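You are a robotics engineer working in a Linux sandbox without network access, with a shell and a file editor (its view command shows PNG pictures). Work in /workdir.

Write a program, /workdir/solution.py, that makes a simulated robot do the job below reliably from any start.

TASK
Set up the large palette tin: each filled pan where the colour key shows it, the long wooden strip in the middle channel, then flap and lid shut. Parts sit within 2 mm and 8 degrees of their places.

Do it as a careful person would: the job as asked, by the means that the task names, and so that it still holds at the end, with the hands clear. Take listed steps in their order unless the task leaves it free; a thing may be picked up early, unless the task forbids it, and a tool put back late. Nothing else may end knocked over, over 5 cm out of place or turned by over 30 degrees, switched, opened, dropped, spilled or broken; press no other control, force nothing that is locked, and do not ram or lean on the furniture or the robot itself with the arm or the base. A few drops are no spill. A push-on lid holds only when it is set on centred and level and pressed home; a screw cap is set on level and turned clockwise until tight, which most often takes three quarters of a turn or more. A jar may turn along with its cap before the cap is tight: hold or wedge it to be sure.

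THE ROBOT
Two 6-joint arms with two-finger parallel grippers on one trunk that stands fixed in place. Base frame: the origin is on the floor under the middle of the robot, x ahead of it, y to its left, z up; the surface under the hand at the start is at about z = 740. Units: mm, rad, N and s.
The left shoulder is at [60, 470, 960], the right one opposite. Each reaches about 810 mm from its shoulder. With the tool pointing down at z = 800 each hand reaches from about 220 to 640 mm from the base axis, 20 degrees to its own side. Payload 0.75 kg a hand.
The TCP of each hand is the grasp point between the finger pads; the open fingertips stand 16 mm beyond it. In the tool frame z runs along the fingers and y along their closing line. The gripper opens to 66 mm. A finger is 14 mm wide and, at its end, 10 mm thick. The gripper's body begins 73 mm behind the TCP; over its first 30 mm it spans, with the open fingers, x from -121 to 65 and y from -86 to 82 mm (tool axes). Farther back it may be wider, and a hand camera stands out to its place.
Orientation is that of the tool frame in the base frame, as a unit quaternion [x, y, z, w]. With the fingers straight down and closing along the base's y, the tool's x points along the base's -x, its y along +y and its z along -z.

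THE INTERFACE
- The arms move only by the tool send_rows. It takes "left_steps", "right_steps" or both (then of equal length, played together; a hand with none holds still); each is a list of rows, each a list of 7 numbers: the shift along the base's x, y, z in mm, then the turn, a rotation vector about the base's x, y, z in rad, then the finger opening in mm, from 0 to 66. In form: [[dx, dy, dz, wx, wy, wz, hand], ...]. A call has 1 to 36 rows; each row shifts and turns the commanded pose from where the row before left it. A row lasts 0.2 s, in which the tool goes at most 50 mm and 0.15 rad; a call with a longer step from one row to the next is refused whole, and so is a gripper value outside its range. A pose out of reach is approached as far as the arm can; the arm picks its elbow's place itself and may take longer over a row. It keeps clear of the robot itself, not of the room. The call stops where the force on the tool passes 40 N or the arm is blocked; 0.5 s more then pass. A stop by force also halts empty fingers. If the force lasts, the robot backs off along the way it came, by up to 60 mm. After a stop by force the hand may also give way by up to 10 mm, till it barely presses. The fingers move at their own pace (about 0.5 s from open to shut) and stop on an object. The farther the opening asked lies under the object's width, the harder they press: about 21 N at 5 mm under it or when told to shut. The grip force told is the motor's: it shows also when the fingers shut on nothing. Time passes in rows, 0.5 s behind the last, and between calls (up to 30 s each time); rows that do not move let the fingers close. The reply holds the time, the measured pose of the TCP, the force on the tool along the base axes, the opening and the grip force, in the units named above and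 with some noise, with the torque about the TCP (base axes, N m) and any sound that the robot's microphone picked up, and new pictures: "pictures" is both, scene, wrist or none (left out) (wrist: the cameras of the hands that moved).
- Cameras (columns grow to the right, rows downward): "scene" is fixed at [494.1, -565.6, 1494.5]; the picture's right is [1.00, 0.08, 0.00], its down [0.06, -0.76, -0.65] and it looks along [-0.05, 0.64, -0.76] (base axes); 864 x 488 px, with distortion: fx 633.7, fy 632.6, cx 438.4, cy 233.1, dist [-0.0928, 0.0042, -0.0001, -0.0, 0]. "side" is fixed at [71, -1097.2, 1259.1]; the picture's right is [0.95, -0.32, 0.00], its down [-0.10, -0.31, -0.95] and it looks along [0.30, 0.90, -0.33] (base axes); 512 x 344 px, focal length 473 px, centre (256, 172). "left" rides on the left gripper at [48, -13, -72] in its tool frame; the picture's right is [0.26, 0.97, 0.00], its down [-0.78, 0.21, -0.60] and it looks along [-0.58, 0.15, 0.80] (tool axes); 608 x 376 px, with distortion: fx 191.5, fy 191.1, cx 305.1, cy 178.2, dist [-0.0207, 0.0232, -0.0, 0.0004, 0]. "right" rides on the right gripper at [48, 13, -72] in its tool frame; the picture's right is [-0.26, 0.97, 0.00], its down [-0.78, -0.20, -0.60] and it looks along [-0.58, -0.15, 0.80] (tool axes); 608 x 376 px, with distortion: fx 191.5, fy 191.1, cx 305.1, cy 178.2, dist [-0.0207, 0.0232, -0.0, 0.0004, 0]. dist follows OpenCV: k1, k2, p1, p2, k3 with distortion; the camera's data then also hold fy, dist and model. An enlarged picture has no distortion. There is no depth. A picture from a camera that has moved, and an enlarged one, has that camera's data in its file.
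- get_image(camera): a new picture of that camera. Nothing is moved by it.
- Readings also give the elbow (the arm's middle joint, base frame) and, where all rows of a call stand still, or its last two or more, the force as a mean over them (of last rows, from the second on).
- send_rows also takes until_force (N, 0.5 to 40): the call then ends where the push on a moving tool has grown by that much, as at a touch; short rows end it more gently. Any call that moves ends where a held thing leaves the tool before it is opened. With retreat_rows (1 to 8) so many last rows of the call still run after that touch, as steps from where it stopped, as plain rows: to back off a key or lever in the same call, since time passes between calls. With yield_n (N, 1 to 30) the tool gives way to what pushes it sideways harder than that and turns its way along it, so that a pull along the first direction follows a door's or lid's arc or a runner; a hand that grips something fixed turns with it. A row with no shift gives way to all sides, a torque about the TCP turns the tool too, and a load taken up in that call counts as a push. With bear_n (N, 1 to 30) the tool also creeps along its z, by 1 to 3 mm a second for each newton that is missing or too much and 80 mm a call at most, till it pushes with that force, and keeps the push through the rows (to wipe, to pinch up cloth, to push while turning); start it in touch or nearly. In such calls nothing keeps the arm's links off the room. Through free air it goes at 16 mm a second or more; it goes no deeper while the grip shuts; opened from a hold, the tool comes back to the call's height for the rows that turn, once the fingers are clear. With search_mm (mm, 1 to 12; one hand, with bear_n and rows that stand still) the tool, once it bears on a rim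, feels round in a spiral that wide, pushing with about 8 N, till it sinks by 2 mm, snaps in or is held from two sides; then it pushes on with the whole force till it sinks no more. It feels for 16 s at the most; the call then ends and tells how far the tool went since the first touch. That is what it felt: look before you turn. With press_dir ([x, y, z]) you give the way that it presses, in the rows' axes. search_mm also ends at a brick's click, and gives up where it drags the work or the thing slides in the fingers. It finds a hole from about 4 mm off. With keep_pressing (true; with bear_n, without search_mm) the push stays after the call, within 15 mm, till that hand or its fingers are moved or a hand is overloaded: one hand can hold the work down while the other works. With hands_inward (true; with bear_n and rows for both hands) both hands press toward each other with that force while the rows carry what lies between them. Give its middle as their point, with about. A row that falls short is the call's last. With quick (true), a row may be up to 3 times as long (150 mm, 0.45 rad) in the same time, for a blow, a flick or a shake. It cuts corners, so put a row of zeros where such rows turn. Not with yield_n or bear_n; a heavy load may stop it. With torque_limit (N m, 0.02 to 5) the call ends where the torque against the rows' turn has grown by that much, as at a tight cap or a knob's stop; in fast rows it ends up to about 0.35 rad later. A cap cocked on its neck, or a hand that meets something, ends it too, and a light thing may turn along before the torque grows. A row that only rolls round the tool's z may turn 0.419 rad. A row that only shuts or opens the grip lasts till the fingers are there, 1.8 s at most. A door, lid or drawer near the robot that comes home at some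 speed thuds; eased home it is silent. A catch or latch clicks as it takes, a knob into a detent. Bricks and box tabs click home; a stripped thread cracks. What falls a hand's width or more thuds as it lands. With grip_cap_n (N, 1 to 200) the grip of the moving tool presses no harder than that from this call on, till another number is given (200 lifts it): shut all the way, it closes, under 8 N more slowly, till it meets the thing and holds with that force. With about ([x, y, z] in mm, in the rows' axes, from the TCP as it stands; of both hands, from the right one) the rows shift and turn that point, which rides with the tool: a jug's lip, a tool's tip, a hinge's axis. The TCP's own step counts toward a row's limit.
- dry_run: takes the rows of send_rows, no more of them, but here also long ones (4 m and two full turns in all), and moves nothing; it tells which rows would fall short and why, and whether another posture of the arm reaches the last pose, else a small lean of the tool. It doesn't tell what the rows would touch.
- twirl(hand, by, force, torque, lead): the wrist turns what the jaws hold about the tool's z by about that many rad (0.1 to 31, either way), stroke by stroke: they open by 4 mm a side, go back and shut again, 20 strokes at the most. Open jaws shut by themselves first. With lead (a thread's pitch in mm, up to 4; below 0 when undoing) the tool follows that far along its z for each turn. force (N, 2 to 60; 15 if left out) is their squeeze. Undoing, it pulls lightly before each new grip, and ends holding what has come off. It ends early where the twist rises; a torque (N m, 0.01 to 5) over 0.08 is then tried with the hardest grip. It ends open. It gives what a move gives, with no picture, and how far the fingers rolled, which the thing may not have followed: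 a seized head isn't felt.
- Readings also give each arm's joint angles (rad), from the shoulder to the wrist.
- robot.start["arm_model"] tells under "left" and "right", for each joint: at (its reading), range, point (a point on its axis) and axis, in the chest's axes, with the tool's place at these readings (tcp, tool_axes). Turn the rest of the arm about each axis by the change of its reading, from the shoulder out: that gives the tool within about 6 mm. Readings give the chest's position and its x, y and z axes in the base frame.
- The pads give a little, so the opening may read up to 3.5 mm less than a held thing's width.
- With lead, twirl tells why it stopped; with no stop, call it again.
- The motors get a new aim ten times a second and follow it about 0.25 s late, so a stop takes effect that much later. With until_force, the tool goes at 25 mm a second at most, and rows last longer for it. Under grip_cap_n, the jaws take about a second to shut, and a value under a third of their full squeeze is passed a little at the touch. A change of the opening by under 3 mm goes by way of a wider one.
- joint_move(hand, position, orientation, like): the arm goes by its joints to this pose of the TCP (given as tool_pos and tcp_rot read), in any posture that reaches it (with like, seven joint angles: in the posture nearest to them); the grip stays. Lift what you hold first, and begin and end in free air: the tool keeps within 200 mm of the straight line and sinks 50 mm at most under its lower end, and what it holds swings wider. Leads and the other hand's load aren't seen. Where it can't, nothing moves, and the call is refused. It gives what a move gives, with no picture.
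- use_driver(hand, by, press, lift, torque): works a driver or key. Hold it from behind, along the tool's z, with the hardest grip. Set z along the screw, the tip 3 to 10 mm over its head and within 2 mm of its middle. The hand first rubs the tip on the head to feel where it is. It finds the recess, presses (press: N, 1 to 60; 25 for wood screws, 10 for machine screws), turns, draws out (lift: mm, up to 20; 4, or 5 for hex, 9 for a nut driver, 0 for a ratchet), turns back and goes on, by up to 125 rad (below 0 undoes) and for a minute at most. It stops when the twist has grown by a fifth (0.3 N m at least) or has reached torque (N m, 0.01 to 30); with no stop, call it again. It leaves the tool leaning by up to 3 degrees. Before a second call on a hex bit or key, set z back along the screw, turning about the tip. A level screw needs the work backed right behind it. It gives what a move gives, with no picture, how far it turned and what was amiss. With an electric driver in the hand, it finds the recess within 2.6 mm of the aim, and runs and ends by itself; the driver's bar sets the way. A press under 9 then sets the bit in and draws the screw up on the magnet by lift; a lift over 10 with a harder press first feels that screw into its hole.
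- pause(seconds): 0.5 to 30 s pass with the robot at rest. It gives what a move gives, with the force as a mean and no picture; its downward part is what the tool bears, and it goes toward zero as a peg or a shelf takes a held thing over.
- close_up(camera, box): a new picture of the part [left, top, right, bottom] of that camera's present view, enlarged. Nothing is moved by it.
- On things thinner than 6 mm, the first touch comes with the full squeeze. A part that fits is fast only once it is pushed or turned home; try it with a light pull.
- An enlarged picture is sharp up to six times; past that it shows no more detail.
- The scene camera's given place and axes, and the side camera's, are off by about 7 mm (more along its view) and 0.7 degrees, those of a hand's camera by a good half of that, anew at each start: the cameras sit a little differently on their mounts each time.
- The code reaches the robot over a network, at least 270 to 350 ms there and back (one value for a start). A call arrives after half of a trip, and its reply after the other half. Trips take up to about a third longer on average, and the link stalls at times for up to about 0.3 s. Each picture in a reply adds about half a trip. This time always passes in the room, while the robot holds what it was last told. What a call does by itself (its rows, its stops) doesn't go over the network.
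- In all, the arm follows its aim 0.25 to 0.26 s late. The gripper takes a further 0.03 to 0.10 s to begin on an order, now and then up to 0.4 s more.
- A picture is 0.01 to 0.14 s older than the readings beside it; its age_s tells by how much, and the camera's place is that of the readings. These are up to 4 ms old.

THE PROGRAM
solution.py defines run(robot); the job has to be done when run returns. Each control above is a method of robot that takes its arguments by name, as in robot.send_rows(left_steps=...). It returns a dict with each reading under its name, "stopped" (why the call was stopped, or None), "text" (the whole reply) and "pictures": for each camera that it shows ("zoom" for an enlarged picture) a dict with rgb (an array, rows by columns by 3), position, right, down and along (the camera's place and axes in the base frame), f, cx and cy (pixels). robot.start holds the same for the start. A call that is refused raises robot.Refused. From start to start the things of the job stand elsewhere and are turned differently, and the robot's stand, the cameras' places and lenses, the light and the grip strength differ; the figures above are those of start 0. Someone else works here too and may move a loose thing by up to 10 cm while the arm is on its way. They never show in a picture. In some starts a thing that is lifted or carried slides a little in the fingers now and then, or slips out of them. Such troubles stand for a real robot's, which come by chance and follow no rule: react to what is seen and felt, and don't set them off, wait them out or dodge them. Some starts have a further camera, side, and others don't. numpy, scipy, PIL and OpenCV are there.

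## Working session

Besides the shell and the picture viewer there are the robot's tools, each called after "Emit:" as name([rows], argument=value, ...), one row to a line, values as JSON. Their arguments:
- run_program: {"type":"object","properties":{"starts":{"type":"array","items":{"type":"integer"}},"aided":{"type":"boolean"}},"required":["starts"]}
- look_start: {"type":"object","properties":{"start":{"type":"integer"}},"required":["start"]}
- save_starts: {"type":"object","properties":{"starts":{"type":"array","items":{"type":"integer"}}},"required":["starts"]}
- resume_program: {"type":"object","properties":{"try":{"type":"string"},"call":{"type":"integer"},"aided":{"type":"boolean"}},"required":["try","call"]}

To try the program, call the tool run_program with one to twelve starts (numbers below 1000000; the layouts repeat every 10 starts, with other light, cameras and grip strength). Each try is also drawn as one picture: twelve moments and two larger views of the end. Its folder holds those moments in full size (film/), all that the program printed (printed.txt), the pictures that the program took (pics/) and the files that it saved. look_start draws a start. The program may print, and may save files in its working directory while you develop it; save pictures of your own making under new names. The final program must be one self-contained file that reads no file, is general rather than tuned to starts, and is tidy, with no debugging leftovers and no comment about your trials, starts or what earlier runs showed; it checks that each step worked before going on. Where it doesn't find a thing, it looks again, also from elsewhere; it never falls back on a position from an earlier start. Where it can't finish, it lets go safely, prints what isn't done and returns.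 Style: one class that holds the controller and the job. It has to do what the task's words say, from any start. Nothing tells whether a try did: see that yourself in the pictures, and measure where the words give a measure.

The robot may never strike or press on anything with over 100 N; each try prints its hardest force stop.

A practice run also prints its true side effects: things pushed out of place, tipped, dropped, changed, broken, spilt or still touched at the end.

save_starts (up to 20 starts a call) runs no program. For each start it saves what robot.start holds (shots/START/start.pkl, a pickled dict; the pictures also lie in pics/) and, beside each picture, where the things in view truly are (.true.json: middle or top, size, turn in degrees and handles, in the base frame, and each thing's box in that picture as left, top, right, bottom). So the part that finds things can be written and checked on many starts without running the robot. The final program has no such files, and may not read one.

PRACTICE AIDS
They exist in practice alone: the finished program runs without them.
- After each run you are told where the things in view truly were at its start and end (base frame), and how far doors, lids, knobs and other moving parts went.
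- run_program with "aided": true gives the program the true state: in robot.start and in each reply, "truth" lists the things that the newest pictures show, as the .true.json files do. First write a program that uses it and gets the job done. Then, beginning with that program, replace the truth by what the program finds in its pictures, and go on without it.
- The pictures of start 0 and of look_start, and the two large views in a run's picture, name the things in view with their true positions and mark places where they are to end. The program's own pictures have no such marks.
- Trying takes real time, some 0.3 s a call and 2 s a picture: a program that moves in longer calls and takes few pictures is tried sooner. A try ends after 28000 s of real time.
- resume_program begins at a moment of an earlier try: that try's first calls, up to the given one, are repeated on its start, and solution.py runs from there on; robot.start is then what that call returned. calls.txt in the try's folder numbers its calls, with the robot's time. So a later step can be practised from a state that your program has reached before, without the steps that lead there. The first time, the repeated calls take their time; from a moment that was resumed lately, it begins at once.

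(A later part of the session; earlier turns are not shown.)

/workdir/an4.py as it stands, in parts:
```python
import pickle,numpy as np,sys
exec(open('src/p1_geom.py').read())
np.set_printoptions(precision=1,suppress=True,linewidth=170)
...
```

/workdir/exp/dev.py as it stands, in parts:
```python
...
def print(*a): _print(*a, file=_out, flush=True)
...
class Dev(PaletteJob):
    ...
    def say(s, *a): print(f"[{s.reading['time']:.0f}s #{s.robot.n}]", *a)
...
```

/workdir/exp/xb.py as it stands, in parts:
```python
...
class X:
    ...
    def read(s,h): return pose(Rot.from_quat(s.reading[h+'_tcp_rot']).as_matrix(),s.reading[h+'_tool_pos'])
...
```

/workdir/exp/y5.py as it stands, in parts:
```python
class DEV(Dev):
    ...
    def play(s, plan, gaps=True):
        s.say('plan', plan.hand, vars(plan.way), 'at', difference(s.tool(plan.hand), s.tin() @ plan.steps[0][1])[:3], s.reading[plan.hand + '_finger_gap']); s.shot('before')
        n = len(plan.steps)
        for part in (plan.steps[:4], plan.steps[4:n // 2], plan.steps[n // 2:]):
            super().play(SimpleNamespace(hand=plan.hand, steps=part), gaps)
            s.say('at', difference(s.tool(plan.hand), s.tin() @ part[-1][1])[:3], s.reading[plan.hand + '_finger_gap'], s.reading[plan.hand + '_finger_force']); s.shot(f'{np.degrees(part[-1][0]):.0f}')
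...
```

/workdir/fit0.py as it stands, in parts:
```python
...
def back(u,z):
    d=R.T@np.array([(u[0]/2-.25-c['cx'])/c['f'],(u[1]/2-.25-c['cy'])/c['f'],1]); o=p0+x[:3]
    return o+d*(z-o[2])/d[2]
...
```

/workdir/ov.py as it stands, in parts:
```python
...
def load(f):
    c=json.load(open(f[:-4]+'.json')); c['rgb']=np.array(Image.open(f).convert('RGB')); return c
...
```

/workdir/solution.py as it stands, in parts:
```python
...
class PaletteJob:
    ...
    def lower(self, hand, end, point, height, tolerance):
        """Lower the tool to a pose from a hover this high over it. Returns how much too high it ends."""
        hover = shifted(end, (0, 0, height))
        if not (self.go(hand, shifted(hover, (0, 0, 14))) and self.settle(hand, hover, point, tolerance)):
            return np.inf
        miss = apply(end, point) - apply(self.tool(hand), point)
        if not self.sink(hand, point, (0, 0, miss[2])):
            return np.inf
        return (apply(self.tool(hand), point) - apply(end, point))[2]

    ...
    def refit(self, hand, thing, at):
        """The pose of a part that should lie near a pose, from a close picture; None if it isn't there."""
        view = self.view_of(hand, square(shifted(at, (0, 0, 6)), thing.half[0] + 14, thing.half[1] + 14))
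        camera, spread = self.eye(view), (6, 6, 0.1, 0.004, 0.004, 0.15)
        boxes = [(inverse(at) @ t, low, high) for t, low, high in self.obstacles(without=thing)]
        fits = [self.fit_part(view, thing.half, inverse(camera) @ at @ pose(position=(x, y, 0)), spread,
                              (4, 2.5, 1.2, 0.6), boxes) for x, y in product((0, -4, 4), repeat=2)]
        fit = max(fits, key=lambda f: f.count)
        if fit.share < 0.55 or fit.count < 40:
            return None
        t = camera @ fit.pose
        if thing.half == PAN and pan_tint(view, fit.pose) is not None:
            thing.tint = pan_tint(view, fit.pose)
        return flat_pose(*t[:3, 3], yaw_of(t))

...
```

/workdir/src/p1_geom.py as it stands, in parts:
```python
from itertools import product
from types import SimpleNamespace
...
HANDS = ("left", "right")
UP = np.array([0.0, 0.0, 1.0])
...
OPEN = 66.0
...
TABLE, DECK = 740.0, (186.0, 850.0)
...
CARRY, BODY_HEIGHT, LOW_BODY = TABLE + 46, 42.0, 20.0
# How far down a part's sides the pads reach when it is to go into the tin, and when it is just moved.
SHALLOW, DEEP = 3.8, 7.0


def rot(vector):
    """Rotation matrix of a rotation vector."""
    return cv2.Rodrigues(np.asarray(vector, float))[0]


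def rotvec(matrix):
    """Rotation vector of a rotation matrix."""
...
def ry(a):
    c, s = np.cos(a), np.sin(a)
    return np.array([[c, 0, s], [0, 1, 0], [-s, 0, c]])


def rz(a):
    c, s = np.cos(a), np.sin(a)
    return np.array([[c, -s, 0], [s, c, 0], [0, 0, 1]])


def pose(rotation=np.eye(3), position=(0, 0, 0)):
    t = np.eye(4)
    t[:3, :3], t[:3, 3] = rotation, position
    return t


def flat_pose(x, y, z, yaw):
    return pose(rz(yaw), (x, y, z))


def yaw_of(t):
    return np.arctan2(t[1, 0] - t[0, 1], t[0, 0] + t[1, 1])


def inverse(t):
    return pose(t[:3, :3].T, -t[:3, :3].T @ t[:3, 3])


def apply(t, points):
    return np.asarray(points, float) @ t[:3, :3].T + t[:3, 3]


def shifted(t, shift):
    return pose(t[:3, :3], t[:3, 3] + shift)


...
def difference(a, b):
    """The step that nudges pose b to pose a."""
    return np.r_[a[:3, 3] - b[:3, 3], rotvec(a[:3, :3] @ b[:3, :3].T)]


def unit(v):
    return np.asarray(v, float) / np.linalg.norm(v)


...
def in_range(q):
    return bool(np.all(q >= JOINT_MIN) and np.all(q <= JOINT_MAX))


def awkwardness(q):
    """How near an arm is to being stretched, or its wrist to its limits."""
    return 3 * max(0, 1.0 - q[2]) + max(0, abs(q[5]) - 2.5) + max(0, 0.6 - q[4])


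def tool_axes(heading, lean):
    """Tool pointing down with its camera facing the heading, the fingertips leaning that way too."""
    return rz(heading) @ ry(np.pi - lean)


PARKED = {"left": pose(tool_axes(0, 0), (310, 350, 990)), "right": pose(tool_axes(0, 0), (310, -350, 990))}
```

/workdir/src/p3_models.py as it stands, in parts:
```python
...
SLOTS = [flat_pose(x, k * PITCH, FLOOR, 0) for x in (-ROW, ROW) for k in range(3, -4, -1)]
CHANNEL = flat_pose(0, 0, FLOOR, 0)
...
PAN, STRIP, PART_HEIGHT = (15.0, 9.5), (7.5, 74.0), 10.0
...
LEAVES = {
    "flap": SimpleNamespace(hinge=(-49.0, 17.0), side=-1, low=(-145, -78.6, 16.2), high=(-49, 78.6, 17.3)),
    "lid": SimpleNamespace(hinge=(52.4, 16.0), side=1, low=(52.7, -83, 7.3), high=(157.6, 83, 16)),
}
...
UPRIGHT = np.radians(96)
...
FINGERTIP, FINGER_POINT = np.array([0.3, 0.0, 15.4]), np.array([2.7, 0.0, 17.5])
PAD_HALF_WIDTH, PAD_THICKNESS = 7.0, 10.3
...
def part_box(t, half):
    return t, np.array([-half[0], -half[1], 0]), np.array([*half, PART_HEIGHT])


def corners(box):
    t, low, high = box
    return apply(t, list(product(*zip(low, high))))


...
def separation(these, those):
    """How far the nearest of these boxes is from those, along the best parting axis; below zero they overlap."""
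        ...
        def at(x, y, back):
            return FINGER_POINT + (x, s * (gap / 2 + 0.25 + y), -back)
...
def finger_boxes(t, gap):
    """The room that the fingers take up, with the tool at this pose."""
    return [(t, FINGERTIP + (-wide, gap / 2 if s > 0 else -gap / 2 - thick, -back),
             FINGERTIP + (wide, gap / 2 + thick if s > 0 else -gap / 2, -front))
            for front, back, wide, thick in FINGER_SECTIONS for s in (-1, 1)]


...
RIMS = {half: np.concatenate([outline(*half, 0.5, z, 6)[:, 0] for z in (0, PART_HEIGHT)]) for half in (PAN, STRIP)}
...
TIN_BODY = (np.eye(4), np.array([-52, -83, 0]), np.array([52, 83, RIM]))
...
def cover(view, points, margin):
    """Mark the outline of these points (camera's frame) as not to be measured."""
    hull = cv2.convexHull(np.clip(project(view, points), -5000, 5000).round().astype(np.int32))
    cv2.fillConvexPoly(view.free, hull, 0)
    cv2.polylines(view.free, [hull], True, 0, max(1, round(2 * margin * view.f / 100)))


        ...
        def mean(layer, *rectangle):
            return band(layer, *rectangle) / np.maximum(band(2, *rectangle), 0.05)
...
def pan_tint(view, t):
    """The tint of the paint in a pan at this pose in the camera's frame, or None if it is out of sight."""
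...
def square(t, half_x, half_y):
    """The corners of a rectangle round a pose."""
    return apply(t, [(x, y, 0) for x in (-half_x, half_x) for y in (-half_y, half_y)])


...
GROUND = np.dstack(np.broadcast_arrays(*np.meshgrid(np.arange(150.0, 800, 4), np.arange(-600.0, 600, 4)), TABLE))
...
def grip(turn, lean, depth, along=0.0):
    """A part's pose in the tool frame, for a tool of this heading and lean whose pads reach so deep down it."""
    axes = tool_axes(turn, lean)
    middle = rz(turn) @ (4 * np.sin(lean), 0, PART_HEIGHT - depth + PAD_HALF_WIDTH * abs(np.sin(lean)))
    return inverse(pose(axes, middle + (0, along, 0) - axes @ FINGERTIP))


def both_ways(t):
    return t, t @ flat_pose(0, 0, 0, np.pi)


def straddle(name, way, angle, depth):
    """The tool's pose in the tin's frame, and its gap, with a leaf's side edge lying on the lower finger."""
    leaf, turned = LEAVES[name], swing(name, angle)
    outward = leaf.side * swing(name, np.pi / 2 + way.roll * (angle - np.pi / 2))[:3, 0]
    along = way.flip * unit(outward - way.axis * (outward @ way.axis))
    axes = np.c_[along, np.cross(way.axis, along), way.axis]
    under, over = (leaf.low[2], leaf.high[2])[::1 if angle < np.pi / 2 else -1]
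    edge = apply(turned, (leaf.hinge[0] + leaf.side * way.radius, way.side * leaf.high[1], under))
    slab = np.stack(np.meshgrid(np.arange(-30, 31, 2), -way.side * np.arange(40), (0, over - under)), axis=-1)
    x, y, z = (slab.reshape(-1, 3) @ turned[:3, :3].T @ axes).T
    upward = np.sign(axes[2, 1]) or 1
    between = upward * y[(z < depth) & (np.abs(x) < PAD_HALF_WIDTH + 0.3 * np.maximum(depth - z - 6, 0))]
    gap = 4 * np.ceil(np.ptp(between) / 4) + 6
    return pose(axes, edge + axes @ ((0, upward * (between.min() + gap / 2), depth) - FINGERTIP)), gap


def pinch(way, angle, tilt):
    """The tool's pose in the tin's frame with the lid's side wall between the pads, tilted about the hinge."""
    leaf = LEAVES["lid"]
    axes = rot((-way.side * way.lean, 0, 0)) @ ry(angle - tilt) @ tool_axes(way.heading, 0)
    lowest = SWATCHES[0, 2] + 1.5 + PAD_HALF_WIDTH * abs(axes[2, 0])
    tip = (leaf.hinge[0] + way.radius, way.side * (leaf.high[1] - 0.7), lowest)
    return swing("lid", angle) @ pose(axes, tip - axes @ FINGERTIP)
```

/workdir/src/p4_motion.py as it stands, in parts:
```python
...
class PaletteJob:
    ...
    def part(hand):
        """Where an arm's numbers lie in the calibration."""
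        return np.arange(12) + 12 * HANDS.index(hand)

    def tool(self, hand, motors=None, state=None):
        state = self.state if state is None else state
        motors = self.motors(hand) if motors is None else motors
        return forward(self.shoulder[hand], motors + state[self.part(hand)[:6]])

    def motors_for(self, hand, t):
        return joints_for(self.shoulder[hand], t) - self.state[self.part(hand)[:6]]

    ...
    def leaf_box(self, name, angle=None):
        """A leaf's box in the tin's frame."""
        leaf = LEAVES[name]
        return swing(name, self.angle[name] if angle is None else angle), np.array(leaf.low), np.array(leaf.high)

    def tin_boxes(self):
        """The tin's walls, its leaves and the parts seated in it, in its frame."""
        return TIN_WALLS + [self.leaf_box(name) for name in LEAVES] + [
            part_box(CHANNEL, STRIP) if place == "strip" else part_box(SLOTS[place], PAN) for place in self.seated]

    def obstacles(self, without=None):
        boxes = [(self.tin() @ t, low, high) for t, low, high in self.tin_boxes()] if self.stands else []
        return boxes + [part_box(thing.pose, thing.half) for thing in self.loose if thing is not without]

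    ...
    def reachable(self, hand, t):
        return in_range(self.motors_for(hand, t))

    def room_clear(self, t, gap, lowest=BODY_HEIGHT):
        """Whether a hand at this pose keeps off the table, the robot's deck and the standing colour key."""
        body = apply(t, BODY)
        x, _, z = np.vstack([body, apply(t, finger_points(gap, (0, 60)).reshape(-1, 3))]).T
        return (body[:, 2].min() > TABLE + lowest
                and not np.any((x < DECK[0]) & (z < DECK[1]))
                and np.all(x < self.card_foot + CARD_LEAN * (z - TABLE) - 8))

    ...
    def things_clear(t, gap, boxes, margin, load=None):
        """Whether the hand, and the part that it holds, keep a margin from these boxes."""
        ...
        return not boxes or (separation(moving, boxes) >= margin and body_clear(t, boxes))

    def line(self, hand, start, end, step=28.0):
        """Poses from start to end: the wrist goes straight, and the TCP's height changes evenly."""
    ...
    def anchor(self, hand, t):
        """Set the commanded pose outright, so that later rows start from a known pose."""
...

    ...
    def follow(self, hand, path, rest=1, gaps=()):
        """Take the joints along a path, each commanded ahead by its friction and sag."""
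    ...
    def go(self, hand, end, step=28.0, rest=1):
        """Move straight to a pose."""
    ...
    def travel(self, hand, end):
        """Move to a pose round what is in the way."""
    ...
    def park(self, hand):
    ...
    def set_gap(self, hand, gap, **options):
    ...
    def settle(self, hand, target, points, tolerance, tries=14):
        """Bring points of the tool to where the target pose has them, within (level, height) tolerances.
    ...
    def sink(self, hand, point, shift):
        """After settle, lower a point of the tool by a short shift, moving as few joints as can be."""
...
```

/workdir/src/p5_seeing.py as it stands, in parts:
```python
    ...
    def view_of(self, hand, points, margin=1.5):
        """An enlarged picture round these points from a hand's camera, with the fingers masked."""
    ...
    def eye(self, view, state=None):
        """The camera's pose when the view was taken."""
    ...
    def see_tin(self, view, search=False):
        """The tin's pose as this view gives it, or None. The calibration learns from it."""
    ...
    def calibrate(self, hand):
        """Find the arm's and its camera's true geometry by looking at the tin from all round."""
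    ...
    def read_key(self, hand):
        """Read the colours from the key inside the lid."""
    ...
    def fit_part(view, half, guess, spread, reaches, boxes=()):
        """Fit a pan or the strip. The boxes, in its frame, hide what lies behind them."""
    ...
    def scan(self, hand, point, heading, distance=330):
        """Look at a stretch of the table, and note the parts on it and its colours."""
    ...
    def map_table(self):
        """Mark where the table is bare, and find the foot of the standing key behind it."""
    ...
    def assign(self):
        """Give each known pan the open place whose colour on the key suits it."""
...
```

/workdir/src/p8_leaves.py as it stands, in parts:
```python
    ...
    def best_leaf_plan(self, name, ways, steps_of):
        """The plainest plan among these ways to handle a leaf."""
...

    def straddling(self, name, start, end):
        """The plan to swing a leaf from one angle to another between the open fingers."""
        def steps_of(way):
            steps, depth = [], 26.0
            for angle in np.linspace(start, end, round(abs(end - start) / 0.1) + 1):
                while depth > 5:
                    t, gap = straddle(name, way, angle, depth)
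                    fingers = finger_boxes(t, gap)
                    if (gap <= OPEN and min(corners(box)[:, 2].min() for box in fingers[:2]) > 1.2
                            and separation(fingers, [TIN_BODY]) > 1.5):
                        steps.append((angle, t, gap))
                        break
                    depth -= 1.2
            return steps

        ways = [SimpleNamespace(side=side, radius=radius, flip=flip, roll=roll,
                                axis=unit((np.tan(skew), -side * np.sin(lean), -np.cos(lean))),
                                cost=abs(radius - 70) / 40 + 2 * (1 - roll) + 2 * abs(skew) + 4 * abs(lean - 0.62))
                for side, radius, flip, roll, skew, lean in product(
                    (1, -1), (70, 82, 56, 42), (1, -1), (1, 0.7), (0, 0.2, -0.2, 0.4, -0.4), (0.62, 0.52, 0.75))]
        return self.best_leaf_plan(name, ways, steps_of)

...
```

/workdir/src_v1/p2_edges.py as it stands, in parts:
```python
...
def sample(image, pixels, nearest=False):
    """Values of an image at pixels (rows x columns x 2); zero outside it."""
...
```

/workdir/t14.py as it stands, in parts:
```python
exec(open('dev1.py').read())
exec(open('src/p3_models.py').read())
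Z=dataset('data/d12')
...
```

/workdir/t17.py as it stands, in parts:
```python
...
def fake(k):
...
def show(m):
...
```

View /workdir/my/m.png

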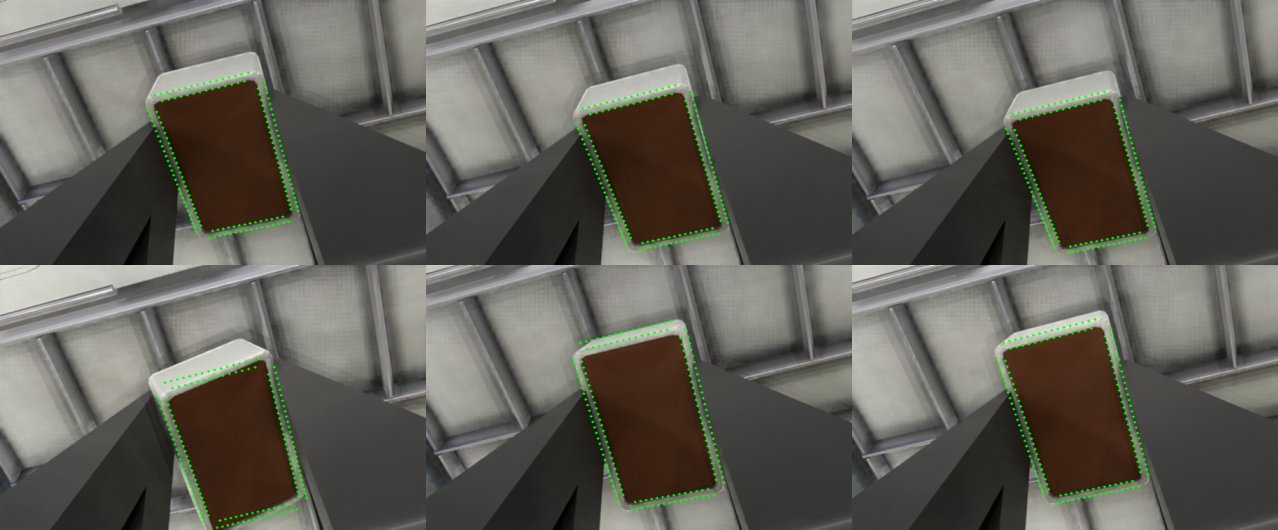

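```bash
cd /workdir
cat > src/p6_plan.py <<'E'

    # ---- Planning ---------------------------------------------------------------------------------

    def seat(self, place, tin=None):
        """The pose of a part in its place."""
        return (self.tin() if tin is None else tin) @ (CHANNEL if place == "strip" else SLOTS[place])

    def strain(self, hand, t, gap, boxes, margin):
        """How awkward it is for a hand to come down to a pose from above; infinite if it can't."""
        q = self.motors_for(hand, t)
        if not (in_range(q) and self.reachable(hand, over(t)) and self.room_clear(t, gap, LOW_BODY)
                and all(self.things_clear(shifted(t, (0, 0, z)), gap, boxes, margin) for z in (0, 14, 30))):
            return np.inf
        return awkwardness(q) + 3 * (not self.room_clear(t, gap))

    def release_height(self, load, at, boxes):
        """How near to its seat a part can be brought before the fingers would meet the tin or what is in it."""
        t = at @ inverse(load.hold)
        return next((z for z in np.arange(1.5, 14, 0.6)
                     if self.things_clear(shifted(t, (0, 0, z)), load.width + 5, boxes, 0.8)), 14.0)

    def picks(self, at, half, final, boxes):
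        """The ways in which either hand can lift a part from a pose, the plainest first."""
        if separation([(at, np.array([-half[0], -half[1], 4]), np.array([*half, 45]))], boxes) < -1.5:
            return
        for way, hand, source in product(grips(half, final), HANDS, both_ways(at)):
            for gap, margin, extra in ((way.width + 12, 2, 0), (way.width + 6, 0.8, 1.5)):
                cost = self.strain(hand, source @ inverse(way.hold), gap, boxes, margin)
                if cost < np.inf:
                    yield SimpleNamespace(hand=hand, way=way, source=source, gap=gap, cost=way.cost + cost + extra)
                    break

    def best_move(self, picks, target, boxes, seating):
        """The plainest of these picks that can put the part down at the target, or None."""
        best = None
        for pick in picks:
            if best is not None and pick.way.cost + seating > best.cost:
                break
            for end in both_ways(target):
                if not self.reachable(pick.hand, end @ inverse(pick.way.hold)):
                    continue
                drop = self.release_height(pick.way, end, boxes) if seating else 0
                opening, margin = (5, 0.5) if seating else (12, 4)
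                cost = pick.cost + drop / 6 + self.strain(
                    pick.hand, shifted(end, (0, 0, drop)) @ inverse(pick.way.hold), pick.way.width + opening, boxes, margin)
                if cost < (np.inf if best is None else best.cost):
                    best = SimpleNamespace(**{**vars(pick), "cost": cost}, target=end, seating=seating)
        return best

    def seating_move(self, thing, at):
        """How a part that lies at a pose can go straight into its place, with the flap lying open."""
        angle, self.angle["flap"] = self.angle["flap"], 0.0
        boxes = self.obstacles(without=thing)
        self.angle["flap"] = angle
        return self.best_move(self.picks(at, thing.half, True, boxes), self.seat(thing.place), boxes, True)

    def free_spots(self, thing):
        """Poses on the bare table, clear of the open tin and the other parts, that a part may be left at."""
        room = 4 * cv2.distanceTransform(self.bare.astype(np.uint8), cv2.DIST_L2, 3)
        tin = self.tin()
        boxes = [part_box(other.pose, other.half) for other in self.loose if other is not thing]
        boxes.append((tin, np.array([-150, -90, 0]), np.array([160, 90, PART_HEIGHT])))

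        def remoteness(point):
            return (max(np.linalg.norm(point - shoulder) for shoulder in self.shoulder.values())
                    + 0.3 * np.linalg.norm(point - tin[:3, 3]) + 0.3 * np.linalg.norm(point - thing.pose[:3, 3]))

        for point in sorted(GROUND[::4, ::4][room[::4, ::4] > 20], key=remoteness):
            for yaw in np.radians((0, 90, 45, 135, 22, 68, 112, 158)):
                t = flat_pose(*point, yaw_of(tin) + yaw)
                rim = apply(t, RIMS[thing.half])
                if (sample(room, (rim[None, :, :2] - GROUND[0, 0, :2]) / 4).min() > 11
                        and separation([part_box(t, thing.half)], boxes) > 14):
                    yield t

    def relay_move(self, thing):
        """How a part can be moved to a spot from where it can go into its place, or else nearer to one."""
        boxes = self.obstacles(without=thing)
        picks, moves = list(islice(self.picks(thing.pose, thing.half, False, boxes), 30)), []
        for index, spot in enumerate(islice(self.free_spots(thing), 500) if picks else ()):
            move = self.best_move(picks, spot, boxes, False)
            if move is not None:
                onward = self.seating_move(thing, spot)
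                move.cost += 20 + index / 100 if onward is None else onward.cost
                moves.append(move)
                if sum(move.cost < 20 for move in moves) >= 8 or len(moves) > 40:
                    break
        return min(moves, key=lambda move: move.cost, default=None)

    def touch(self, points, boxes):
        """The plainest way to set shut fingers on each of these points in turn: the hand and its poses."""
        best = None
        for lean, turn, hand in product((0, 0.12, -0.12, 0.25, -0.25, 0.4, 0.55, 0.7, 0.8), range(16), HANDS):
            if best is not None and 4 * lean ** 2 > best.cost:
                break
            axes = tool_axes(yaw_of(self.tin()) + turn * np.pi / 8, lean)
            poses = [pose(axes, point - axes @ (FINGERTIP + (np.sign(lean) * PAD_HALF_WIDTH, 0, 0))) for point in points]
            cost = 4 * lean ** 2 + sum(self.strain(hand, t, 0, boxes, 0.5) for t in poses) / len(poses)
            if cost < (np.inf if best is None else best.cost):
                best = SimpleNamespace(hand=hand, poses=poses, cost=cost)
        return best
E
cat >> src/p3_models.py <<'E'


@cache
def grips(half, final):
    """Ways to hold a part, the plainest first: to seat it in the tin, or else just to move it."""
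    leans = (0, -7, 7, -14, 14, -20, 20, 26) + (() if final else (32, 38, 43))
    ways = [SimpleNamespace(hold=grip(turn, np.radians(lean), SHALLOW if final else DEEP, share * length), half=half,
                            width=2 * width, cost=(lean / 25) ** 2 + 6 * share ** 2)
            for turn, length, width in ((0, *half), (np.pi / 2, *half[::-1])) if 2 * width < OPEN
            for lean in leans for share in (0, 0.25, -0.25, 0.5, -0.5)]
    return sorted(ways, key=lambda way: way.cost)


def over(t):
    """The pose above this one at which the tool crosses the table."""
    return shifted(t, (0, 0, max(CARRY - t[2, 3], 20)))
E
cat > src/p7_handling.py <<'E'

    # ---- Picking up and putting down --------------------------------------------------------------

    def lower(self, hand, end, points, height, tolerance):
        """Lower the tool to a pose from a hover this high over it. Returns how much too high it ends."""
        middle = np.atleast_2d(points).mean(axis=0)
        if not self.settle(hand, shifted(end, (0, 0, height)), points, (tolerance, 2.0)):
            return np.inf
        if not self.sink(hand, middle, (0, 0, (apply(end, middle) - apply(self.tool(hand), middle))[2])):
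            return np.inf
        return (apply(self.tool(hand), middle) - apply(end, middle))[2]

    def rise(self, hand, gap=None):
        """Go straight up, slowly at first; once the fingers are clear they may open to a gap."""
        t = self.tool(hand)
        top = over(t)[2, 3] - t[2, 3]
        heights = np.r_[3, 7, 12, np.linspace(18, top, 3)]
        gaps = [self.gap[hand]] * 4 + [gap or self.gap[hand]] * 2
        return self.follow(hand, [self.motors_for(hand, shifted(t, (0, 0, z))) for z in heights], 2, gaps)

    def refit(self, hand, thing, at):
        """The pose of a part that should lie near a pose, from a close picture; None if it isn't there."""
        view = self.view_of(hand, square(shifted(at, (0, 0, 6)), thing.half[0] + 14, thing.half[1] + 14))
        camera, spread = self.eye(view), (6, 6, 0.1, 0.004, 0.004, 0.15)
        boxes = [(inverse(at) @ t, low, high) for t, low, high in self.obstacles(without=thing)]
        fits = [self.fit_part(view, thing.half, inverse(camera) @ at @ pose(position=(x, y, 0)), spread,
                              (4, 2.5, 1.2, 0.6), boxes) for x, y in product((0, -4, 4), repeat=2)]
        fit = max(fits, key=lambda f: f.count)
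        if fit.share < 0.5 or fit.count < 30:
            return None
        t = camera @ fit.pose
        if thing.half == PAN and pan_tint(view, fit.pose) is not None:
            thing.tint = pan_tint(view, fit.pose)
        return flat_pose(*t[:3, 3], yaw_of(t))

    def holding(self, hand):
        return abs(self.reading[hand + "_finger_gap"] - (self.held[hand].width - 1.5)) < 3.5

    def pick(self, thing, move):
        """Lift a part. Returns whether the hand holds it."""
        hand, hold = move.hand, move.way.hold
        self.gap[hand] = move.gap
        if not self.travel(hand, over(move.source @ inverse(hold))):
            return False
        source = self.refit(hand, thing, move.source)
        if source is None:
            return False
        thing.pose, t = source, source @ inverse(hold)
        if self.strain(hand, t, move.gap, self.obstacles(without=thing), -0.5) == np.inf:
            return False
        if self.lower(hand, t, FINGERTIP, 9 if move.seating else 12, (move.gap - move.way.width) / 7) > 1.5:
            self.rise(hand)
            return False
        thing.hold, thing.width = inverse(self.tool(hand)) @ source, move.way.width
        thing.hold[1, 3] = hold[1, 3]
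        self.set_gap(hand, move.way.width - 7)
        self.held[hand] = thing
        self.loose.remove(thing)
        return self.rise(hand) and self.holding(hand)

    def check_hold(self, hand):
        """Measure how the hand holds its part. Returns whether the part showed."""
        thing, mount = self.held[hand], self.mount(hand)
        top = self.tool(hand) @ thing.hold @ pose(position=(0, 0, PART_HEIGHT))
        view = self.view_of(hand, square(top, thing.half[0] + 8, thing.half[1] + 8), margin=0)
        pivot, along = pose(position=FINGERTIP), np.abs(thing.hold[0, :3]).round()
        spread = np.r_[(1, 1, 2) + 2 * along, 0.08 + 0.12 * along[1], 0.08 + 0.12 * along[0], 0.04]
        fits = [self.fit_part(view, thing.half, inverse(mount) @ pivot @ pose(ry(pitch), (x, 0, 0)) @ inverse(pivot)
                              @ thing.hold, spread, (2.5, 1.5, 0.8, 0.4))
                for pitch, x in product((0, 0.2, -0.2), (0, 3, -3))]
        fit = max(fits, key=lambda f: f.count)
        if fit.share > 0.5:
            thing.hold = mount @ fit.pose
        return fit.share > 0.5

    def tin_near(self, hand, at):
        """The tin's pose, from a close picture round a pose in it; None if it doesn't show there."""
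        view, thing = self.view_of(hand, square(shifted(at, (0, 0, 12)), 65, 65)), self.held[hand]
        if thing is not None:
            cover(view, corners(part_box(inverse(self.mount(hand)) @ thing.hold, thing.half)), 1.5)
        return self.see_tin(view)

    def let_go(self, hand, opening):
        """Open the fingers by so much, and go up."""
        thing, self.held[hand] = self.held[hand], None
        thing.pose = self.tool(hand) @ thing.hold
        self.set_gap(hand, thing.width + opening)
        self.rise(hand, 50)

    def put_down(self, hand, spot):
        """Leave the held part on the table. Returns whether it got there."""
        thing = self.held[hand]
        if not (self.travel(hand, over(spot @ inverse(thing.hold))) and self.holding(hand)):
            return False
        self.check_hold(hand)
        self.lower(hand, shifted(spot, (0, 0, 1)) @ inverse(thing.hold), FINGERTIP, 8, 3)
        if not self.holding(hand):
            return False
        self.let_go(hand, 10)
        thing.pose = flat_pose(*thing.pose[:2, 3], TABLE, yaw_of(thing.pose))
        self.loose.append(thing)
        return True

    def put_aside(self, hand):
        """Leave the held part wherever there is room, or note that it has left the hand."""
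        thing, boxes = self.held[hand], self.obstacles()
        spots = (end for spot in self.free_spots(thing) for end in both_ways(spot)
                 if self.strain(hand, end @ inverse(thing.hold), thing.width + 10, boxes, 3) < 3)
        for spot in islice(spots, 0, 60, 15):
            if not self.holding(hand) or self.put_down(hand, spot):
                break
        if self.held[hand] and self.holding(hand):
            raise RuntimeError(f"the {hand} hand found no room to put a part down")
        self.held[hand] = None

    def put_in(self, hand, target):
        """Let the held part down into its place in the tin. Returns whether it was let go over it."""
        thing = self.held[hand]
        local = inverse(self.tin()) @ target
        for _ in range(3):
            if not (self.travel(hand, shifted(self.tin() @ local, (0, 0, 23)) @ inverse(thing.hold))
                    and self.holding(hand)):
                return False
            before, expected = thing.hold, self.tin()
            self.check_hold(hand)
            tin = self.tin_near(hand, self.tin() @ local)
            if tin is None:
                return False
            if max(np.abs(difference(a, b) * (1, 1, 1, 60, 60, 60)).max()
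                   for a, b in ((thing.hold, before), (tin, expected))) < 6:
                break
        drop = self.release_height(thing, tin @ local, self.obstacles() if tin is None else
                                   [(tin @ t, low, high) for t, low, high in self.tin_boxes()])
        end = shifted(tin @ local, (0, 0, drop)) @ inverse(thing.hold)
        ends = apply(thing.hold, [(0, s * thing.half[1], 0) for s in (-1, 1)])
        if not self.reachable(hand, end) or self.lower(hand, end, ends, max(12 - drop, 2), 0.8) == np.inf:
            self.rise(hand)
            return False
        if not self.holding(hand):
            return False
        self.let_go(hand, 5 if drop > 3 else 8)
        return True

    # ---- Checking and mending how a part sits -----------------------------------------------------

    def sitting(self, hand, thing):
        """The part's pose relative to its seat, from where the hand is; None if it doesn't show near it."""
        view = self.view_of(hand, square(shifted(self.seat(thing.place), (0, 0, 8)), 60, max(55, thing.half[1] + 15)))
        self.seated[thing.place] = thing
        tin = self.see_tin(view)
        del self.seated[thing.place]
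        if tin is None:
            return None
        guess = inverse(self.eye(view)) @ self.seat(thing.place, tin)
        fits = [self.fit_part(view, thing.half, guess @ pose(rot((tilt * y, -tilt * x, 0)), (3 * x, 3 * y, z)),
                              (2, 2, 2, 0.15, 0.1, 0.1), (3, 1.5, 0.8, 0.4))
                for x, y, z, tilt in ((0, 0, 0, 0), (0, 0, 4, 0), (0, 1, 2, 0.22), (0, -1, 2, 0.22),
                                      (1, 0, 2, 0.15), (-1, 0, 2, 0.15))]
        fit = max(fits, key=lambda f: f.count)
        return inverse(guess) @ fit.pose if fit.share > 0.5 else None

    def drag(self, start, shift, boxes):
        """Press shut fingertips on a point of a part and draw it along. Returns the hand, or None if none can."""
        touch = self.touch([start, start + shift], boxes)
        if touch is None:
            return None
        hand, (first, last) = touch.hand, touch.poses
        self.gap[hand] = 0
        if self.travel(hand, over(first)) and self.lower(hand, shifted(first, -PRESS * UP), FINGERTIP, 8, 2) < np.inf:
            offset = self.tool(hand)[2, 3] - first[2, 3]
            self.follow(hand, [self.motors_for(hand, shifted(t, -PRESS * UP))
                               for t in self.line(hand, first, last, 2)], 2)
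        self.rise(hand, 50)
        return hand

    def fix(self, hand, thing):
        """See that a part that was let go over its place sits in it, nudging it if not. Returns whether it does."""
        for _ in range(5):
            t = self.sitting(hand, thing)
            if t is None:
                return False
            if t[2, 3] < 2 and t[2, 2] > np.cos(0.08) and np.hypot(*t[:2, 3]) < 2.5 and abs(yaw_of(t)) < 0.08:
                self.seated[thing.place] = thing
                return True
            seat = self.seat(thing.place)
            way = np.r_[8 * t[:2, 2] - t[:2, 3], 0]
            hand = self.drag(apply(seat @ t, (0, 0, PART_HEIGHT)), seat[:3, :3] @ (way + 2 * unit(way)),
                             self.obstacles()[:6])
            if hand is None:
                break
        return False

    def carry_out(self, thing, move):
        """Pick a part up and put it where the move says. Returns whether all went as planned."""
        hand = move.hand
        done = self.pick(thing, move) and (
            self.put_in(hand, move.target) and self.fix(hand, thing) if move.seating else self.put_down(hand, move.target))
        if self.held[hand]:
            self.put_aside(hand)
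        return done
E
cat > src/p9_job.py <<'E'

    # ---- The job ----------------------------------------------------------------------------------

    def due(self):
        """The known parts whose turn it is: the pans, and the strip once they are all in."""
        half = PAN if len(self.seated) < len(SLOTS) else STRIP
        return [thing for thing in self.loose if thing.half == half and thing.place is not None]

    def next_move(self):
        """The next part to handle and its move: into its place if any can go there, else to a better spot."""
        for plan in (lambda thing: self.seating_move(thing, thing.pose), self.relay_move):
            moves = []
            for thing in self.due():
                move = plan(thing)
                if move is not None:
                    moves.append((thing, move))
                    if move.cost < 2.5:
                        break
            if moves:
                return min(moves, key=lambda pair: pair[1].cost)
        return None

    def clear_under_flap(self):
        """Stand the flap up, move what lies under it out into the open, and lay it back."""
        hand = self.raise_leaf("flap")
        _, low, high = self.leaf_box("flap", 0)
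        for _ in range(3):
            tin = self.tin()
            for side in (-1, 1):
                point = apply(tin, (-100, 40 * side, 0))
                self.scan(HANDS[int(point[1] < tin[1, 3] - 10)], point, yaw_of(tin), 240)
            self.map_table()
            self.assign()
            covered = [thing for thing in self.loose if thing.place is not None and separation(
                [part_box(thing.pose, thing.half)], [(tin, low * (1, 1, 0), high)]) < 6]
            moves = ((thing, self.relay_move(thing)) for thing in covered)
            if all(move is None or self.carry_out(thing, move) for thing, move in moves):
                break
        self.lower_leaf("flap", 0.0)

    def fill(self):
        """Put the pans and then the strip into the tin."""
        setbacks = 0
        while len(self.seated) <= len(SLOTS):
            if setbacks > 12:
                raise RuntimeError("some parts could not be found or seated")
            choice = self.next_move()
            if choice is None:
                setbacks += 2
                self.clear_under_flap()
                if self.next_move() is None:
                    self.survey()
            elif not self.carry_out(*choice):
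                setbacks += 1
                self.survey()

    def shut(self):
        """Shut the flap and then the lid."""
        for name in LEAVES:
            self.raise_leaf(name)
            self.lower_leaf(name, np.pi)

    def work(self):
        for hand in HANDS:
            self.anchor(hand, PARKED[hand])
        for hand in HANDS:
            self.calibrate(hand)
        self.read_key(HANDS[-1])
        self.survey()
        self.fill()
        self.shut()
        for hand in HANDS:
            self.park(hand)
E
python3 - <<'E'
def sub(f,a,b):
    s=open(f).read(); assert s.count(a)==1,(f,a,s.count(a)); open(f,'w').write(s.replace(a,b))
sub('src/p1_geom.py','from itertools import product','from functools import cache\nfrom itertools import islice, product')
sub('src/p1_geom.py','''SHALLOW, DEEP = 3.8, 7.0
''','''SHALLOW, DEEP = 3.8, 7.0
# How far past a part's top the fingertips are sent, so that the arm's give presses on it with a few newtons.
PRESS = 3.0
''')
sub('src/p3_models.py','''    middle = rz(turn) @ (4 * np.sin(lean), 0, PART_HEIGHT - depth + PAD_HALF_WIDTH * abs(np.sin(lean)))
    return inverse(pose(axes, middle + (0, along, 0) - axes @ FINGERTIP))''','''    middle = rz(turn) @ (along + 4 * np.sin(lean), 0, PART_HEIGHT - depth + PAD_HALF_WIDTH * abs(np.sin(lean)))
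    return inverse(pose(axes, middle - axes @ FINGERTIP))''')
sub('src/p3_models.py','''def straddle(name, way, angle, depth):
    """The tool's pose in the tin's frame, and its gap, with a leaf's side edge lying on the lower finger."""''','''def straddle(name, way, angle, depth, slack):
    """The tool's pose in the tin's frame, and its gap, with a leaf's side edge lying on the lower finger."""''')
sub('src/p3_models.py','gap = 4 * np.ceil(np.ptp(between) / 4) + 6','gap = np.ptp(between) + (slack and slack + -np.ptp(between) % 4)')
s=open('src/p8_leaves.py').read()
i=s.index('    def straddling(')
s=s[:i]+'''    def straddling(self, name, start, end, slack):
        """The plan to swing a leaf from one angle to another, between fingers that have so much slack."""
        def steps_of(way):
            steps, depth = [], 26.0
            for angle in np.linspace(start, end, round(abs(end - start) / 0.1) + 1):
                while depth > 5:
                    t, gap = straddle(name, way, angle, depth, slack)
                    fingers = finger_boxes(t, gap if slack else gap + 5)
                    if (gap <= OPEN and min(corners(box)[:, 2].min() for box in fingers[:2]) > 1
                            and separation(fingers, [TIN_BODY]) > 1.5):
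                        steps.append((angle, t, gap if slack else gap + 5))
                        break
                    depth -= 0.6 if depth < 12 else 2
            return steps

        ways = [SimpleNamespace(side=side, radius=radius, flip=flip, roll=roll,
                                axis=unit((np.tan(skew), -side * np.sin(lean), -np.cos(lean))),
                                cost=abs(radius - 70) / 40 + 2 * (1 - roll) + 2 * abs(skew) + 4 * abs(lean - 0.58))
                for side, radius, flip, roll, skew, lean in product(
                    (1, -1), (70, 82, 56, 42), (1, -1), (1, 0.7), (0, 0.2, -0.2, 0.4, -0.4), (0.62, 0.52, 0.75))]
        return self.best_leaf_plan(name, ways, steps_of)

    def pinching(self):
        """The plan to raise the lid by its side wall, for it lies too low to get a finger under it."""
        def steps_of(way):
            return [(u * UPRIGHT, pinch(way, u * UPRIGHT, way.first + u * (way.last - way.first)), 16)
                    for u in np.linspace(0, 1, 18)]

        ways = [SimpleNamespace(side=side, radius=radius, heading=heading, first=first, last=last, lean=lean,
                                cost=abs(radius - 80) / 40 + 2 * abs(first - 0.1) + 2 * abs(last - 1.15) + 5 * lean)
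                for side, radius, heading, first, last, lean in product(
                    (1, -1), (80, 62, 45), (0, np.pi), (0.1, 0.3, 0.5), (1.15, 0.95, 0.8), (0, 0.15, 0.3))]
        return self.best_leaf_plan("lid", ways, steps_of)

    def glance(self, hand):
        """Refresh the tin's place from where the hand is."""
        return self.see_tin(self.view_of(hand, square(self.tool(hand) @ pose(position=FINGERTIP), 90, 110)))

    def play(self, plan, gaps=True):
        """Take the hand through a plan's steps."""
        tin = self.tin()
        path = [self.motors_for(plan.hand, tin @ local) for _, local, _ in plan.steps]
        return self.follow(plan.hand, path, 3, [gap for _, _, gap in plan.steps] if gaps else ())

    def raise_leaf(self, name):
        """Stand a leaf up, pinching it so lightly that it can turn between the pads."""
        plan = self.pinching() if name == "lid" else self.straddling(name, 0, UPRIGHT, 0)
        hand, (_, first, gap), last = plan.hand, plan.steps[0], plan.steps[-1][1]
        entry = shifted(first, (0, 9 * plan.way.side * (name == "flap"), 0))
        self.gap[hand] = gap
        self.travel(hand, over(self.tin() @ entry))
        self.glance(hand)
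        self.lower(hand, self.tin() @ entry, FINGERTIP, 11, 1.5)
        if name == "flap":
            self.go(hand, self.tin() @ first, step=3)
        self.set_gap(hand, 0, grip_cap_n=2)
        self.play(plan, gaps=False)
        self.set_gap(hand, 22, grip_cap_n=200)
        self.angle[name] = UPRIGHT
        self.go(hand, self.tin() @ last @ pose(position=(0, 0, -45)), step=6)
        return hand

    def lower_leaf(self, name, end):
        """Ease a standing leaf down, open or shut, between the open fingers."""
        plan = self.straddling(name, self.angle[name], end, 6)
        hand, first, last = plan.hand, plan.steps[0][1], plan.steps[-1][1]
        self.gap[hand] = 56
        self.travel(hand, self.tin() @ first @ pose(position=(0, 0, -58)))
        self.glance(hand)
        self.go(hand, self.tin() @ first, step=8)
        self.play(plan)
        self.angle[name] = end
        self.go(hand, self.tin() @ shifted(last, (0, 14 * plan.way.side, -6 * (end > 0))), step=1.5)
        self.rise(hand)
        return hand
'''
open('src/p8_leaves.py','w').write(s)
E
cat > exp/y6.py <<'E'


class DEV(Dev):
    def tr(s):
        return [t for t in (s.robot.now or [])]
    def pick(s, thing, move):
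        t = move.source @ inverse(move.way.hold)
        s.say('PICK', thing.place, thing.pose[:2, 3], move.hand, 'w', move.way.width, 'lean %.0f' % (np.degrees(np.arccos(-t[2, 2]))), 'gap', move.gap, 'c %.1f' % move.cost, 'seat' if move.seating else move.target[:2, 3])
        s.way = move.way
        ok = super().pick(thing, move)
        if not ok: s.say('  pick failed', s.reading[move.hand + '_finger_gap'])
        return ok
    def refit(s, hand, thing, at):
        r = super().refit(hand, thing, at)
        if r is None: s.say('  refit None')
        elif np.abs(difference(r, at)[:3]).max() > 3: s.say('  refit', difference(r, at)[:3])
        return r
    def check_hold(s, hand):
        ok = super().check_hold(hand); d = inverse(s.way.hold) @ s.held[hand].hold
        s.say('  hold', ok, d[:3, 3], rotvec(d) * 57.3, s.reading[hand + '_finger_gap']); return ok
    def tin_near(s, hand, at):
        r = super().tin_near(hand, at); s.near = r
        if r is None: s.say('  tin not seen')
        return r
    def let_go(s, hand, opening):
        th = s.held[hand]
        if opening < 10:
            d = inverse(s.seat(th.place, s.near)) @ s.tool(hand) @ th.hold; d = min(both_ways(d), key=lambda t: -t[0, 0])
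            s.say('  release', d[:3, 3], rotvec(d) * 57.3)
        super().let_go(hand, opening)
    def sitting(s, hand, thing):
        d = super().sitting(hand, thing)
        s.say('  sits', None if d is None else (d[:3, 3], rotvec(d) * 57.3)); return d
    def drag(s, start, shift, boxes):
        s.say('  DRAG', shift); return super().drag(start, shift, boxes)
    def survey(s, *a):
        super().survey(*a); s.say('SURVEY', len(s.loose), [t.place for t in s.loose])
    def play(s, plan, gaps=True):
        s.say('LEAF', plan.hand, 'c %.1f' % plan.cost, {k: np.round(v, 2).tolist() for k, v in vars(plan.way).items()}, difference(s.tool(plan.hand), s.tin() @ plan.steps[0][1])[:3], s.reading[plan.hand + '_finger_gap'])
        r = super().play(plan, gaps); s.shot(); return r
    def shot(s):
        r = s.robot.close_up(camera='scene', box=[280, 110, 600, 360]); s.say('   ', [(t['name'][-4:], t.get('now'), t['centre']) for t in r.get('truth') or [] if 'tin' in t['name']])
    def experiment(s):
        s.work(); s.shot()
E
./build.sh exp/y6.py; sed -i 's/if __name__.*/if 0:/' t17.py; cat > t20.py <<'E'
exec(open('t17.py').read())
for k in map(int,sys.argv[1:]):
    job=fake(k); rng=np.random.default_rng(k); pl=list(rng.permutation(14)); t00=time.time(); out=[]
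    for t in job.loose:
        if t.half==PAN: t.place=int(pl.pop())
    while job.loose:
        t0=time.time(); c=job.next_move()
        if c is None:
            job.angle['flap']=UPRIGHT; any_=False
            for t in list(job.loose):
                m=job.relay_move(t) if separation([part_box(t.pose,t.half)],[(job.tin(),np.array([-145,-79,0]),np.array([-49,79,17]))])<6 else None
                if m: t.pose=m.target; any_=True; out.append('FLAP '+show(m))
            job.angle['flap']=0.
            if not any_: out.append('STUCK '+str([t.pose[:2,3].tolist() for t in job.loose])); break
            continue
        t,m=c; out.append(('S ' if t.half==STRIP else '')+show(m))
        if m.seating: job.loose.remove(t); job.seated[t.place]=t
        else: t.pose=m.target
        if len(out)>35: break
    print(k,f'{time.time()-t00:.0f}s',' | '.join(out).replace('lean',''),flush=True)
E
(python3 t20.py 0 1 2 3 4 > my/a.txt 2>&1 &); timeout 550 python3 t20.py 5 6 7 8 9; cat my/a.txt
```

```text
1756 solution.pyTraceback (most recent call last):
  File "/workdir/t20.py", line 17, in <module>
    if m.seating: job.loose.remove(t); job.seated[t.place]=t
                  ~~~~~~~~~~~~~~~~^^^
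ValueError: The truth value of an array with more than one element is ambiguous. Use a.any() or a.all()
```

```bash
cd /workdir && sed -i 's/        self.loose.remove(thing)/        self.loose = [other for other in self.loose if other is not thing]/' src/p7_handling.py && sed -i 's/job.loose.remove(t);/job.loose=[o for o in job.loose if o is not t];/' t20.py && (OMP_NUM_THREADS=1 python3 t20.py 0 1 2 3 4 > my/a.txt 2>&1 &); OMP_NUM_THREADS=1 timeout 550 python3 t20.py 5 6 7 8 9; sleep 20; cat my/a.txt
```

```text
5 8s l c1.9 -14 w30 | r c0.2 0 w19 | r c1.5 0 w19 | r c1.1 -7 w19 | l c1.6 -14 w19 | l c0.7 0 w19 | r c2.4 20 w30 | r c2.5 -20 w30 | r c2.0 -20 w19 | r c1.6 14 w19 | l c1.6 -14 w19 | l c1.9 14 w30 ->[246.   8.] | r c1.6 -7 w30 | r c1.7 -7 w19 ->[246.  -8.] | l c1.6 -7 w19 | FLAP r c1.6 -7 w19 ->[246.  -8.] | l c1.5 -7 w19 | S l c1.5 -14 w15
6 12s l c0.2 0 w19 | l c1.7 -7 w19 | l c1.1 0 w19 | l c1.3 14 w19 | l c0.9 0 w19 | l c0.9 0 w19 | r c2.2 26 w19 | l c2.6 -20 w30 | l c2.7 26 w19 | r c2.7 26 w30 | r c3.8 26 w30 | r c1.3 -7 w19 ->[246.  -8.] | l c0.9 -7 w19 | FLAP l c1.7 0 w30 ->[262.   8.] | FLAP l c1.2 14 w19 ->[262. -40.] | l c0.9 0 w19 | l c1.7 0 w30 | S l c1.0 0 w15
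7 3s l c1.8 -20 w19 | r c1.6 -20 w19 | r c0.2 0 w19 | r c0.9 -7 w19 | l c1.8 -20 w19 | r c1.5 0 w19 | l c0.9 0 w19 | l c1.6 -20 w19 | r c1.5 -7 w19 | r c2.5 -20 w30 | r c2.8 26 w30 | r c3.0 26 w30 | r c3.3 26 w30 | STUCK [[493.0, 128.0]]
8 4s l c0.8 -7 w19 | r c1.0 -7 w19 | r c0.3 -7 w19 | r c2.0 0 w30 | r c1.5 0 w19 | r c2.3 -7 w19 | r c1.7 20 w19 | r c0.9 0 w19 | r c1.8 -14 w30 | r c2.0 -14 w30 | l c3.4 -20 w19 | r c12.3 43 w19 ->[278.  -8.] | r c1.5 0 w19 | FLAP l c1.5 7 w15 ->[294.   8.] | STUCK [[583.0, 13.0], [294.0, 8.0]]
9 7s r c1.9 7 w19 | r c2.2 -14 w30 | r c1.0 -7 w19 | r c0.2 0 w19 | r c0.9 0 w19 | r c1.0 0 w19 | r c1.5 0 w19 | l c2.7 20 w30 | l c2.8 26 w30 | l c3.4 26 w30 | FLAP r c2.1 20 w19 ->[246.  72.] | r c1.5 -20 w19 | STUCK [[587.0, -19.0], [507.0, 70.0]]
0 11s l c0.7 -14 w19 | r c1.5 0 w19 | r c0.4 0 w19 | r c2.1 20 w30 | r c0.4 0 w19 | r c1.3 -14 w19 | r c2.0 -14 w30 | l c2.4 26 w19 | r c2.5 -20 w30 | r c2.6 -20 w30 | l c1.0 -7 w19 ->[246.   8.] | r c0.9 -7 w19 | FLAP r c2.1 -7 w19 ->[246.  -8.] | FLAP r c1.3 -7 w19 ->[246. -56.] | r c1.7 -20 w19 | r c1.2 -14 w19 | STUCK [[444.0, 67.0]]
1 10s r c1.6 -14 w19 | r c1.5 0 w19 | r c0.3 -7 w19 | r c2.2 -14 w30 | r c2.2 -14 w30 | l c1.6 -14 w19 | r c1.5 0 w19 | l c2.7 26 w19 | r c2.8 26 w30 | l c4.9 26 w30 | l c0.9 0 w19 ->[262.   8.] | r c0.9 -7 w19 | FLAP l c0.9 0 w19 ->[262.   8.] | FLAP r c0.9 7 w19 ->[262. -40.] | r c0.9 0 w19 | r c0.9 0 w19 | STUCK [[490.0, 68.0]]
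2 1s r c0.3 0 w19 | r c0.2 0 w19 | r c0.2 0 w19 | r c1.7 0 w30 | r c0.9 0 w19 | r c0.9 0 w19 | r c1.5 -7 w19 | r c1.4 -14 w19 | r c2.1 14 w30 | r c1.0 0 w19 | r c1.5 0 w30 | r c3.0 26 w30 | r c3.6 -14 w19 | STUCK [[586.0, 7.0], [495.0, -44.0]]
3 8s r c1.2 -7 w19 | r c0.6 0 w19 | r c0.2 0 w19 | r c2.2 -7 w30 | r c1.8 -14 w19 | r c1.1 -14 w19 | r c0.9 0 w19 | r c1.8 14 w30 | r c1.0 0 w19 | r c2.5 26 w19 | l c0.5 -7 w19 ->[342.   8.] | r c0.2 0 w19 | l c1.5 20 w19 ->[342.   8.] | r c0.9 0 w19 | l c3.0 32 w30 ->[342.   8.] | r c0.9 0 w19 | r c5.5 32 w30 ->[278.  -8.] | r c0.9 0 w19 | S l c6.1 32 w15 ->[278.  -8.] | S r c0.9 0 w15
4 8s r c2.0 -14 w30 | r c0.2 0 w19 | l c1.8 -20 w19 | r c0.9 0 w19 | r c1.5 0 w19 | r c1.5 0 w19 | l c2.1 26 w19 | r c1.0 0 w19 | r c0.9 -7 w19 | r c0.9 -7 w19 | FLAP r c2.2 14 w30 ->[246.  -8.] | FLAP r c2.9 26 w30 ->[246.  56.] | r c1.8 -14 w30 | l c1.7 -7 w30 | STUCK [[587.0, -153.0], [602.0, -16.0], [516.0, 63.0]]
```

```bash
cd /workdir && cat > t21.py <<'E'
exec(open('t17.py').read())
for k in (0,1,7):
    job=fake(k); job.loose=[t for t in job.loose if t.half==STRIP]; job.seated={i:0 for i in range(14)}; t=job.loose[0]; B=job.obstacles(without=t)
    P=list(job.picks(t.pose,STRIP,True,B)); print(k,len(P),len(list(job.picks(t.pose,STRIP,False,B))),len(list(job.free_spots(t))),show(job.seating_move(t,t.pose)))
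    for way in grips(STRIP,True)[:3]:
        for e in both_ways(job.seat('strip')):
            d=job.release_height(way,e,B); tt=shifted(e,(0,0,d))@inverse(way.hold)
            print('  ',d,[(job.reachable(h,tt),job.strain(h,tt,20,B,.5)) for h in HANDS])
    print(show(job.relay_move(t)))
E
python3 t21.py; grep -n "if len(self.seated) <" src/p9_job.py
```

```text
0 59 77 332 l c2.2 lean-20 w15
   5.1000000000000005 [(False, inf), (True, np.float64(0.11699854713941926))]
   5.1000000000000005 [(False, inf), (True, np.float64(0.10533775466295103))]
   5.1000000000000005 [(False, inf), (True, np.float64(0.6953311454797066))]
   5.1000000000000005 [(False, inf), (True, 0)]
   5.1000000000000005 [(False, inf), (True, 0)]
   5.1000000000000005 [(False, inf), (True, np.float64(0.6796734335713921))]
l c1.2 lean0 w15 ->[310.  72.]
1 41 56 346 l c2.2 lean-20 w15
   5.1000000000000005 [(False, inf), (True, np.float64(0.39568383334548796))]
   5.1000000000000005 [(False, inf), (True, np.float64(0.3818885336750917))]
   5.1000000000000005 [(False, inf), (True, np.float64(1.1243900922968368))]
   5.1000000000000005 [(False, inf), (True, 0)]
   5.1000000000000005 [(False, inf), (True, 0)]
   5.1000000000000005 [(False, inf), (True, np.float64(1.102856614429275))]
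l c2.6 lean-14 w15 ->[374.  72.]
7 61 75 319 l c1.2 lean-14 w15
   5.1000000000000005 [(False, inf), (True, np.float64(0.9731336349373281))]
   5.1000000000000005 [(False, inf), (True, np.float64(0.9534862852943338))]
   5.1000000000000005 [(True, np.float64(0.5052056828768241)), (False, inf)]
   5.1000000000000005 [(False, inf), (True, np.float64(0.2771268137073266))]
   5.1000000000000005 [(False, inf), (True, np.float64(0.2902889363384884))]
   5.1000000000000005 [(True, np.float64(0.5200189275715714)), (False, inf)]
l c1.2 lean0 w15 ->[358. 120.]
6:        half = PAN if len(self.seated) < len(SLOTS) else STRIP
```

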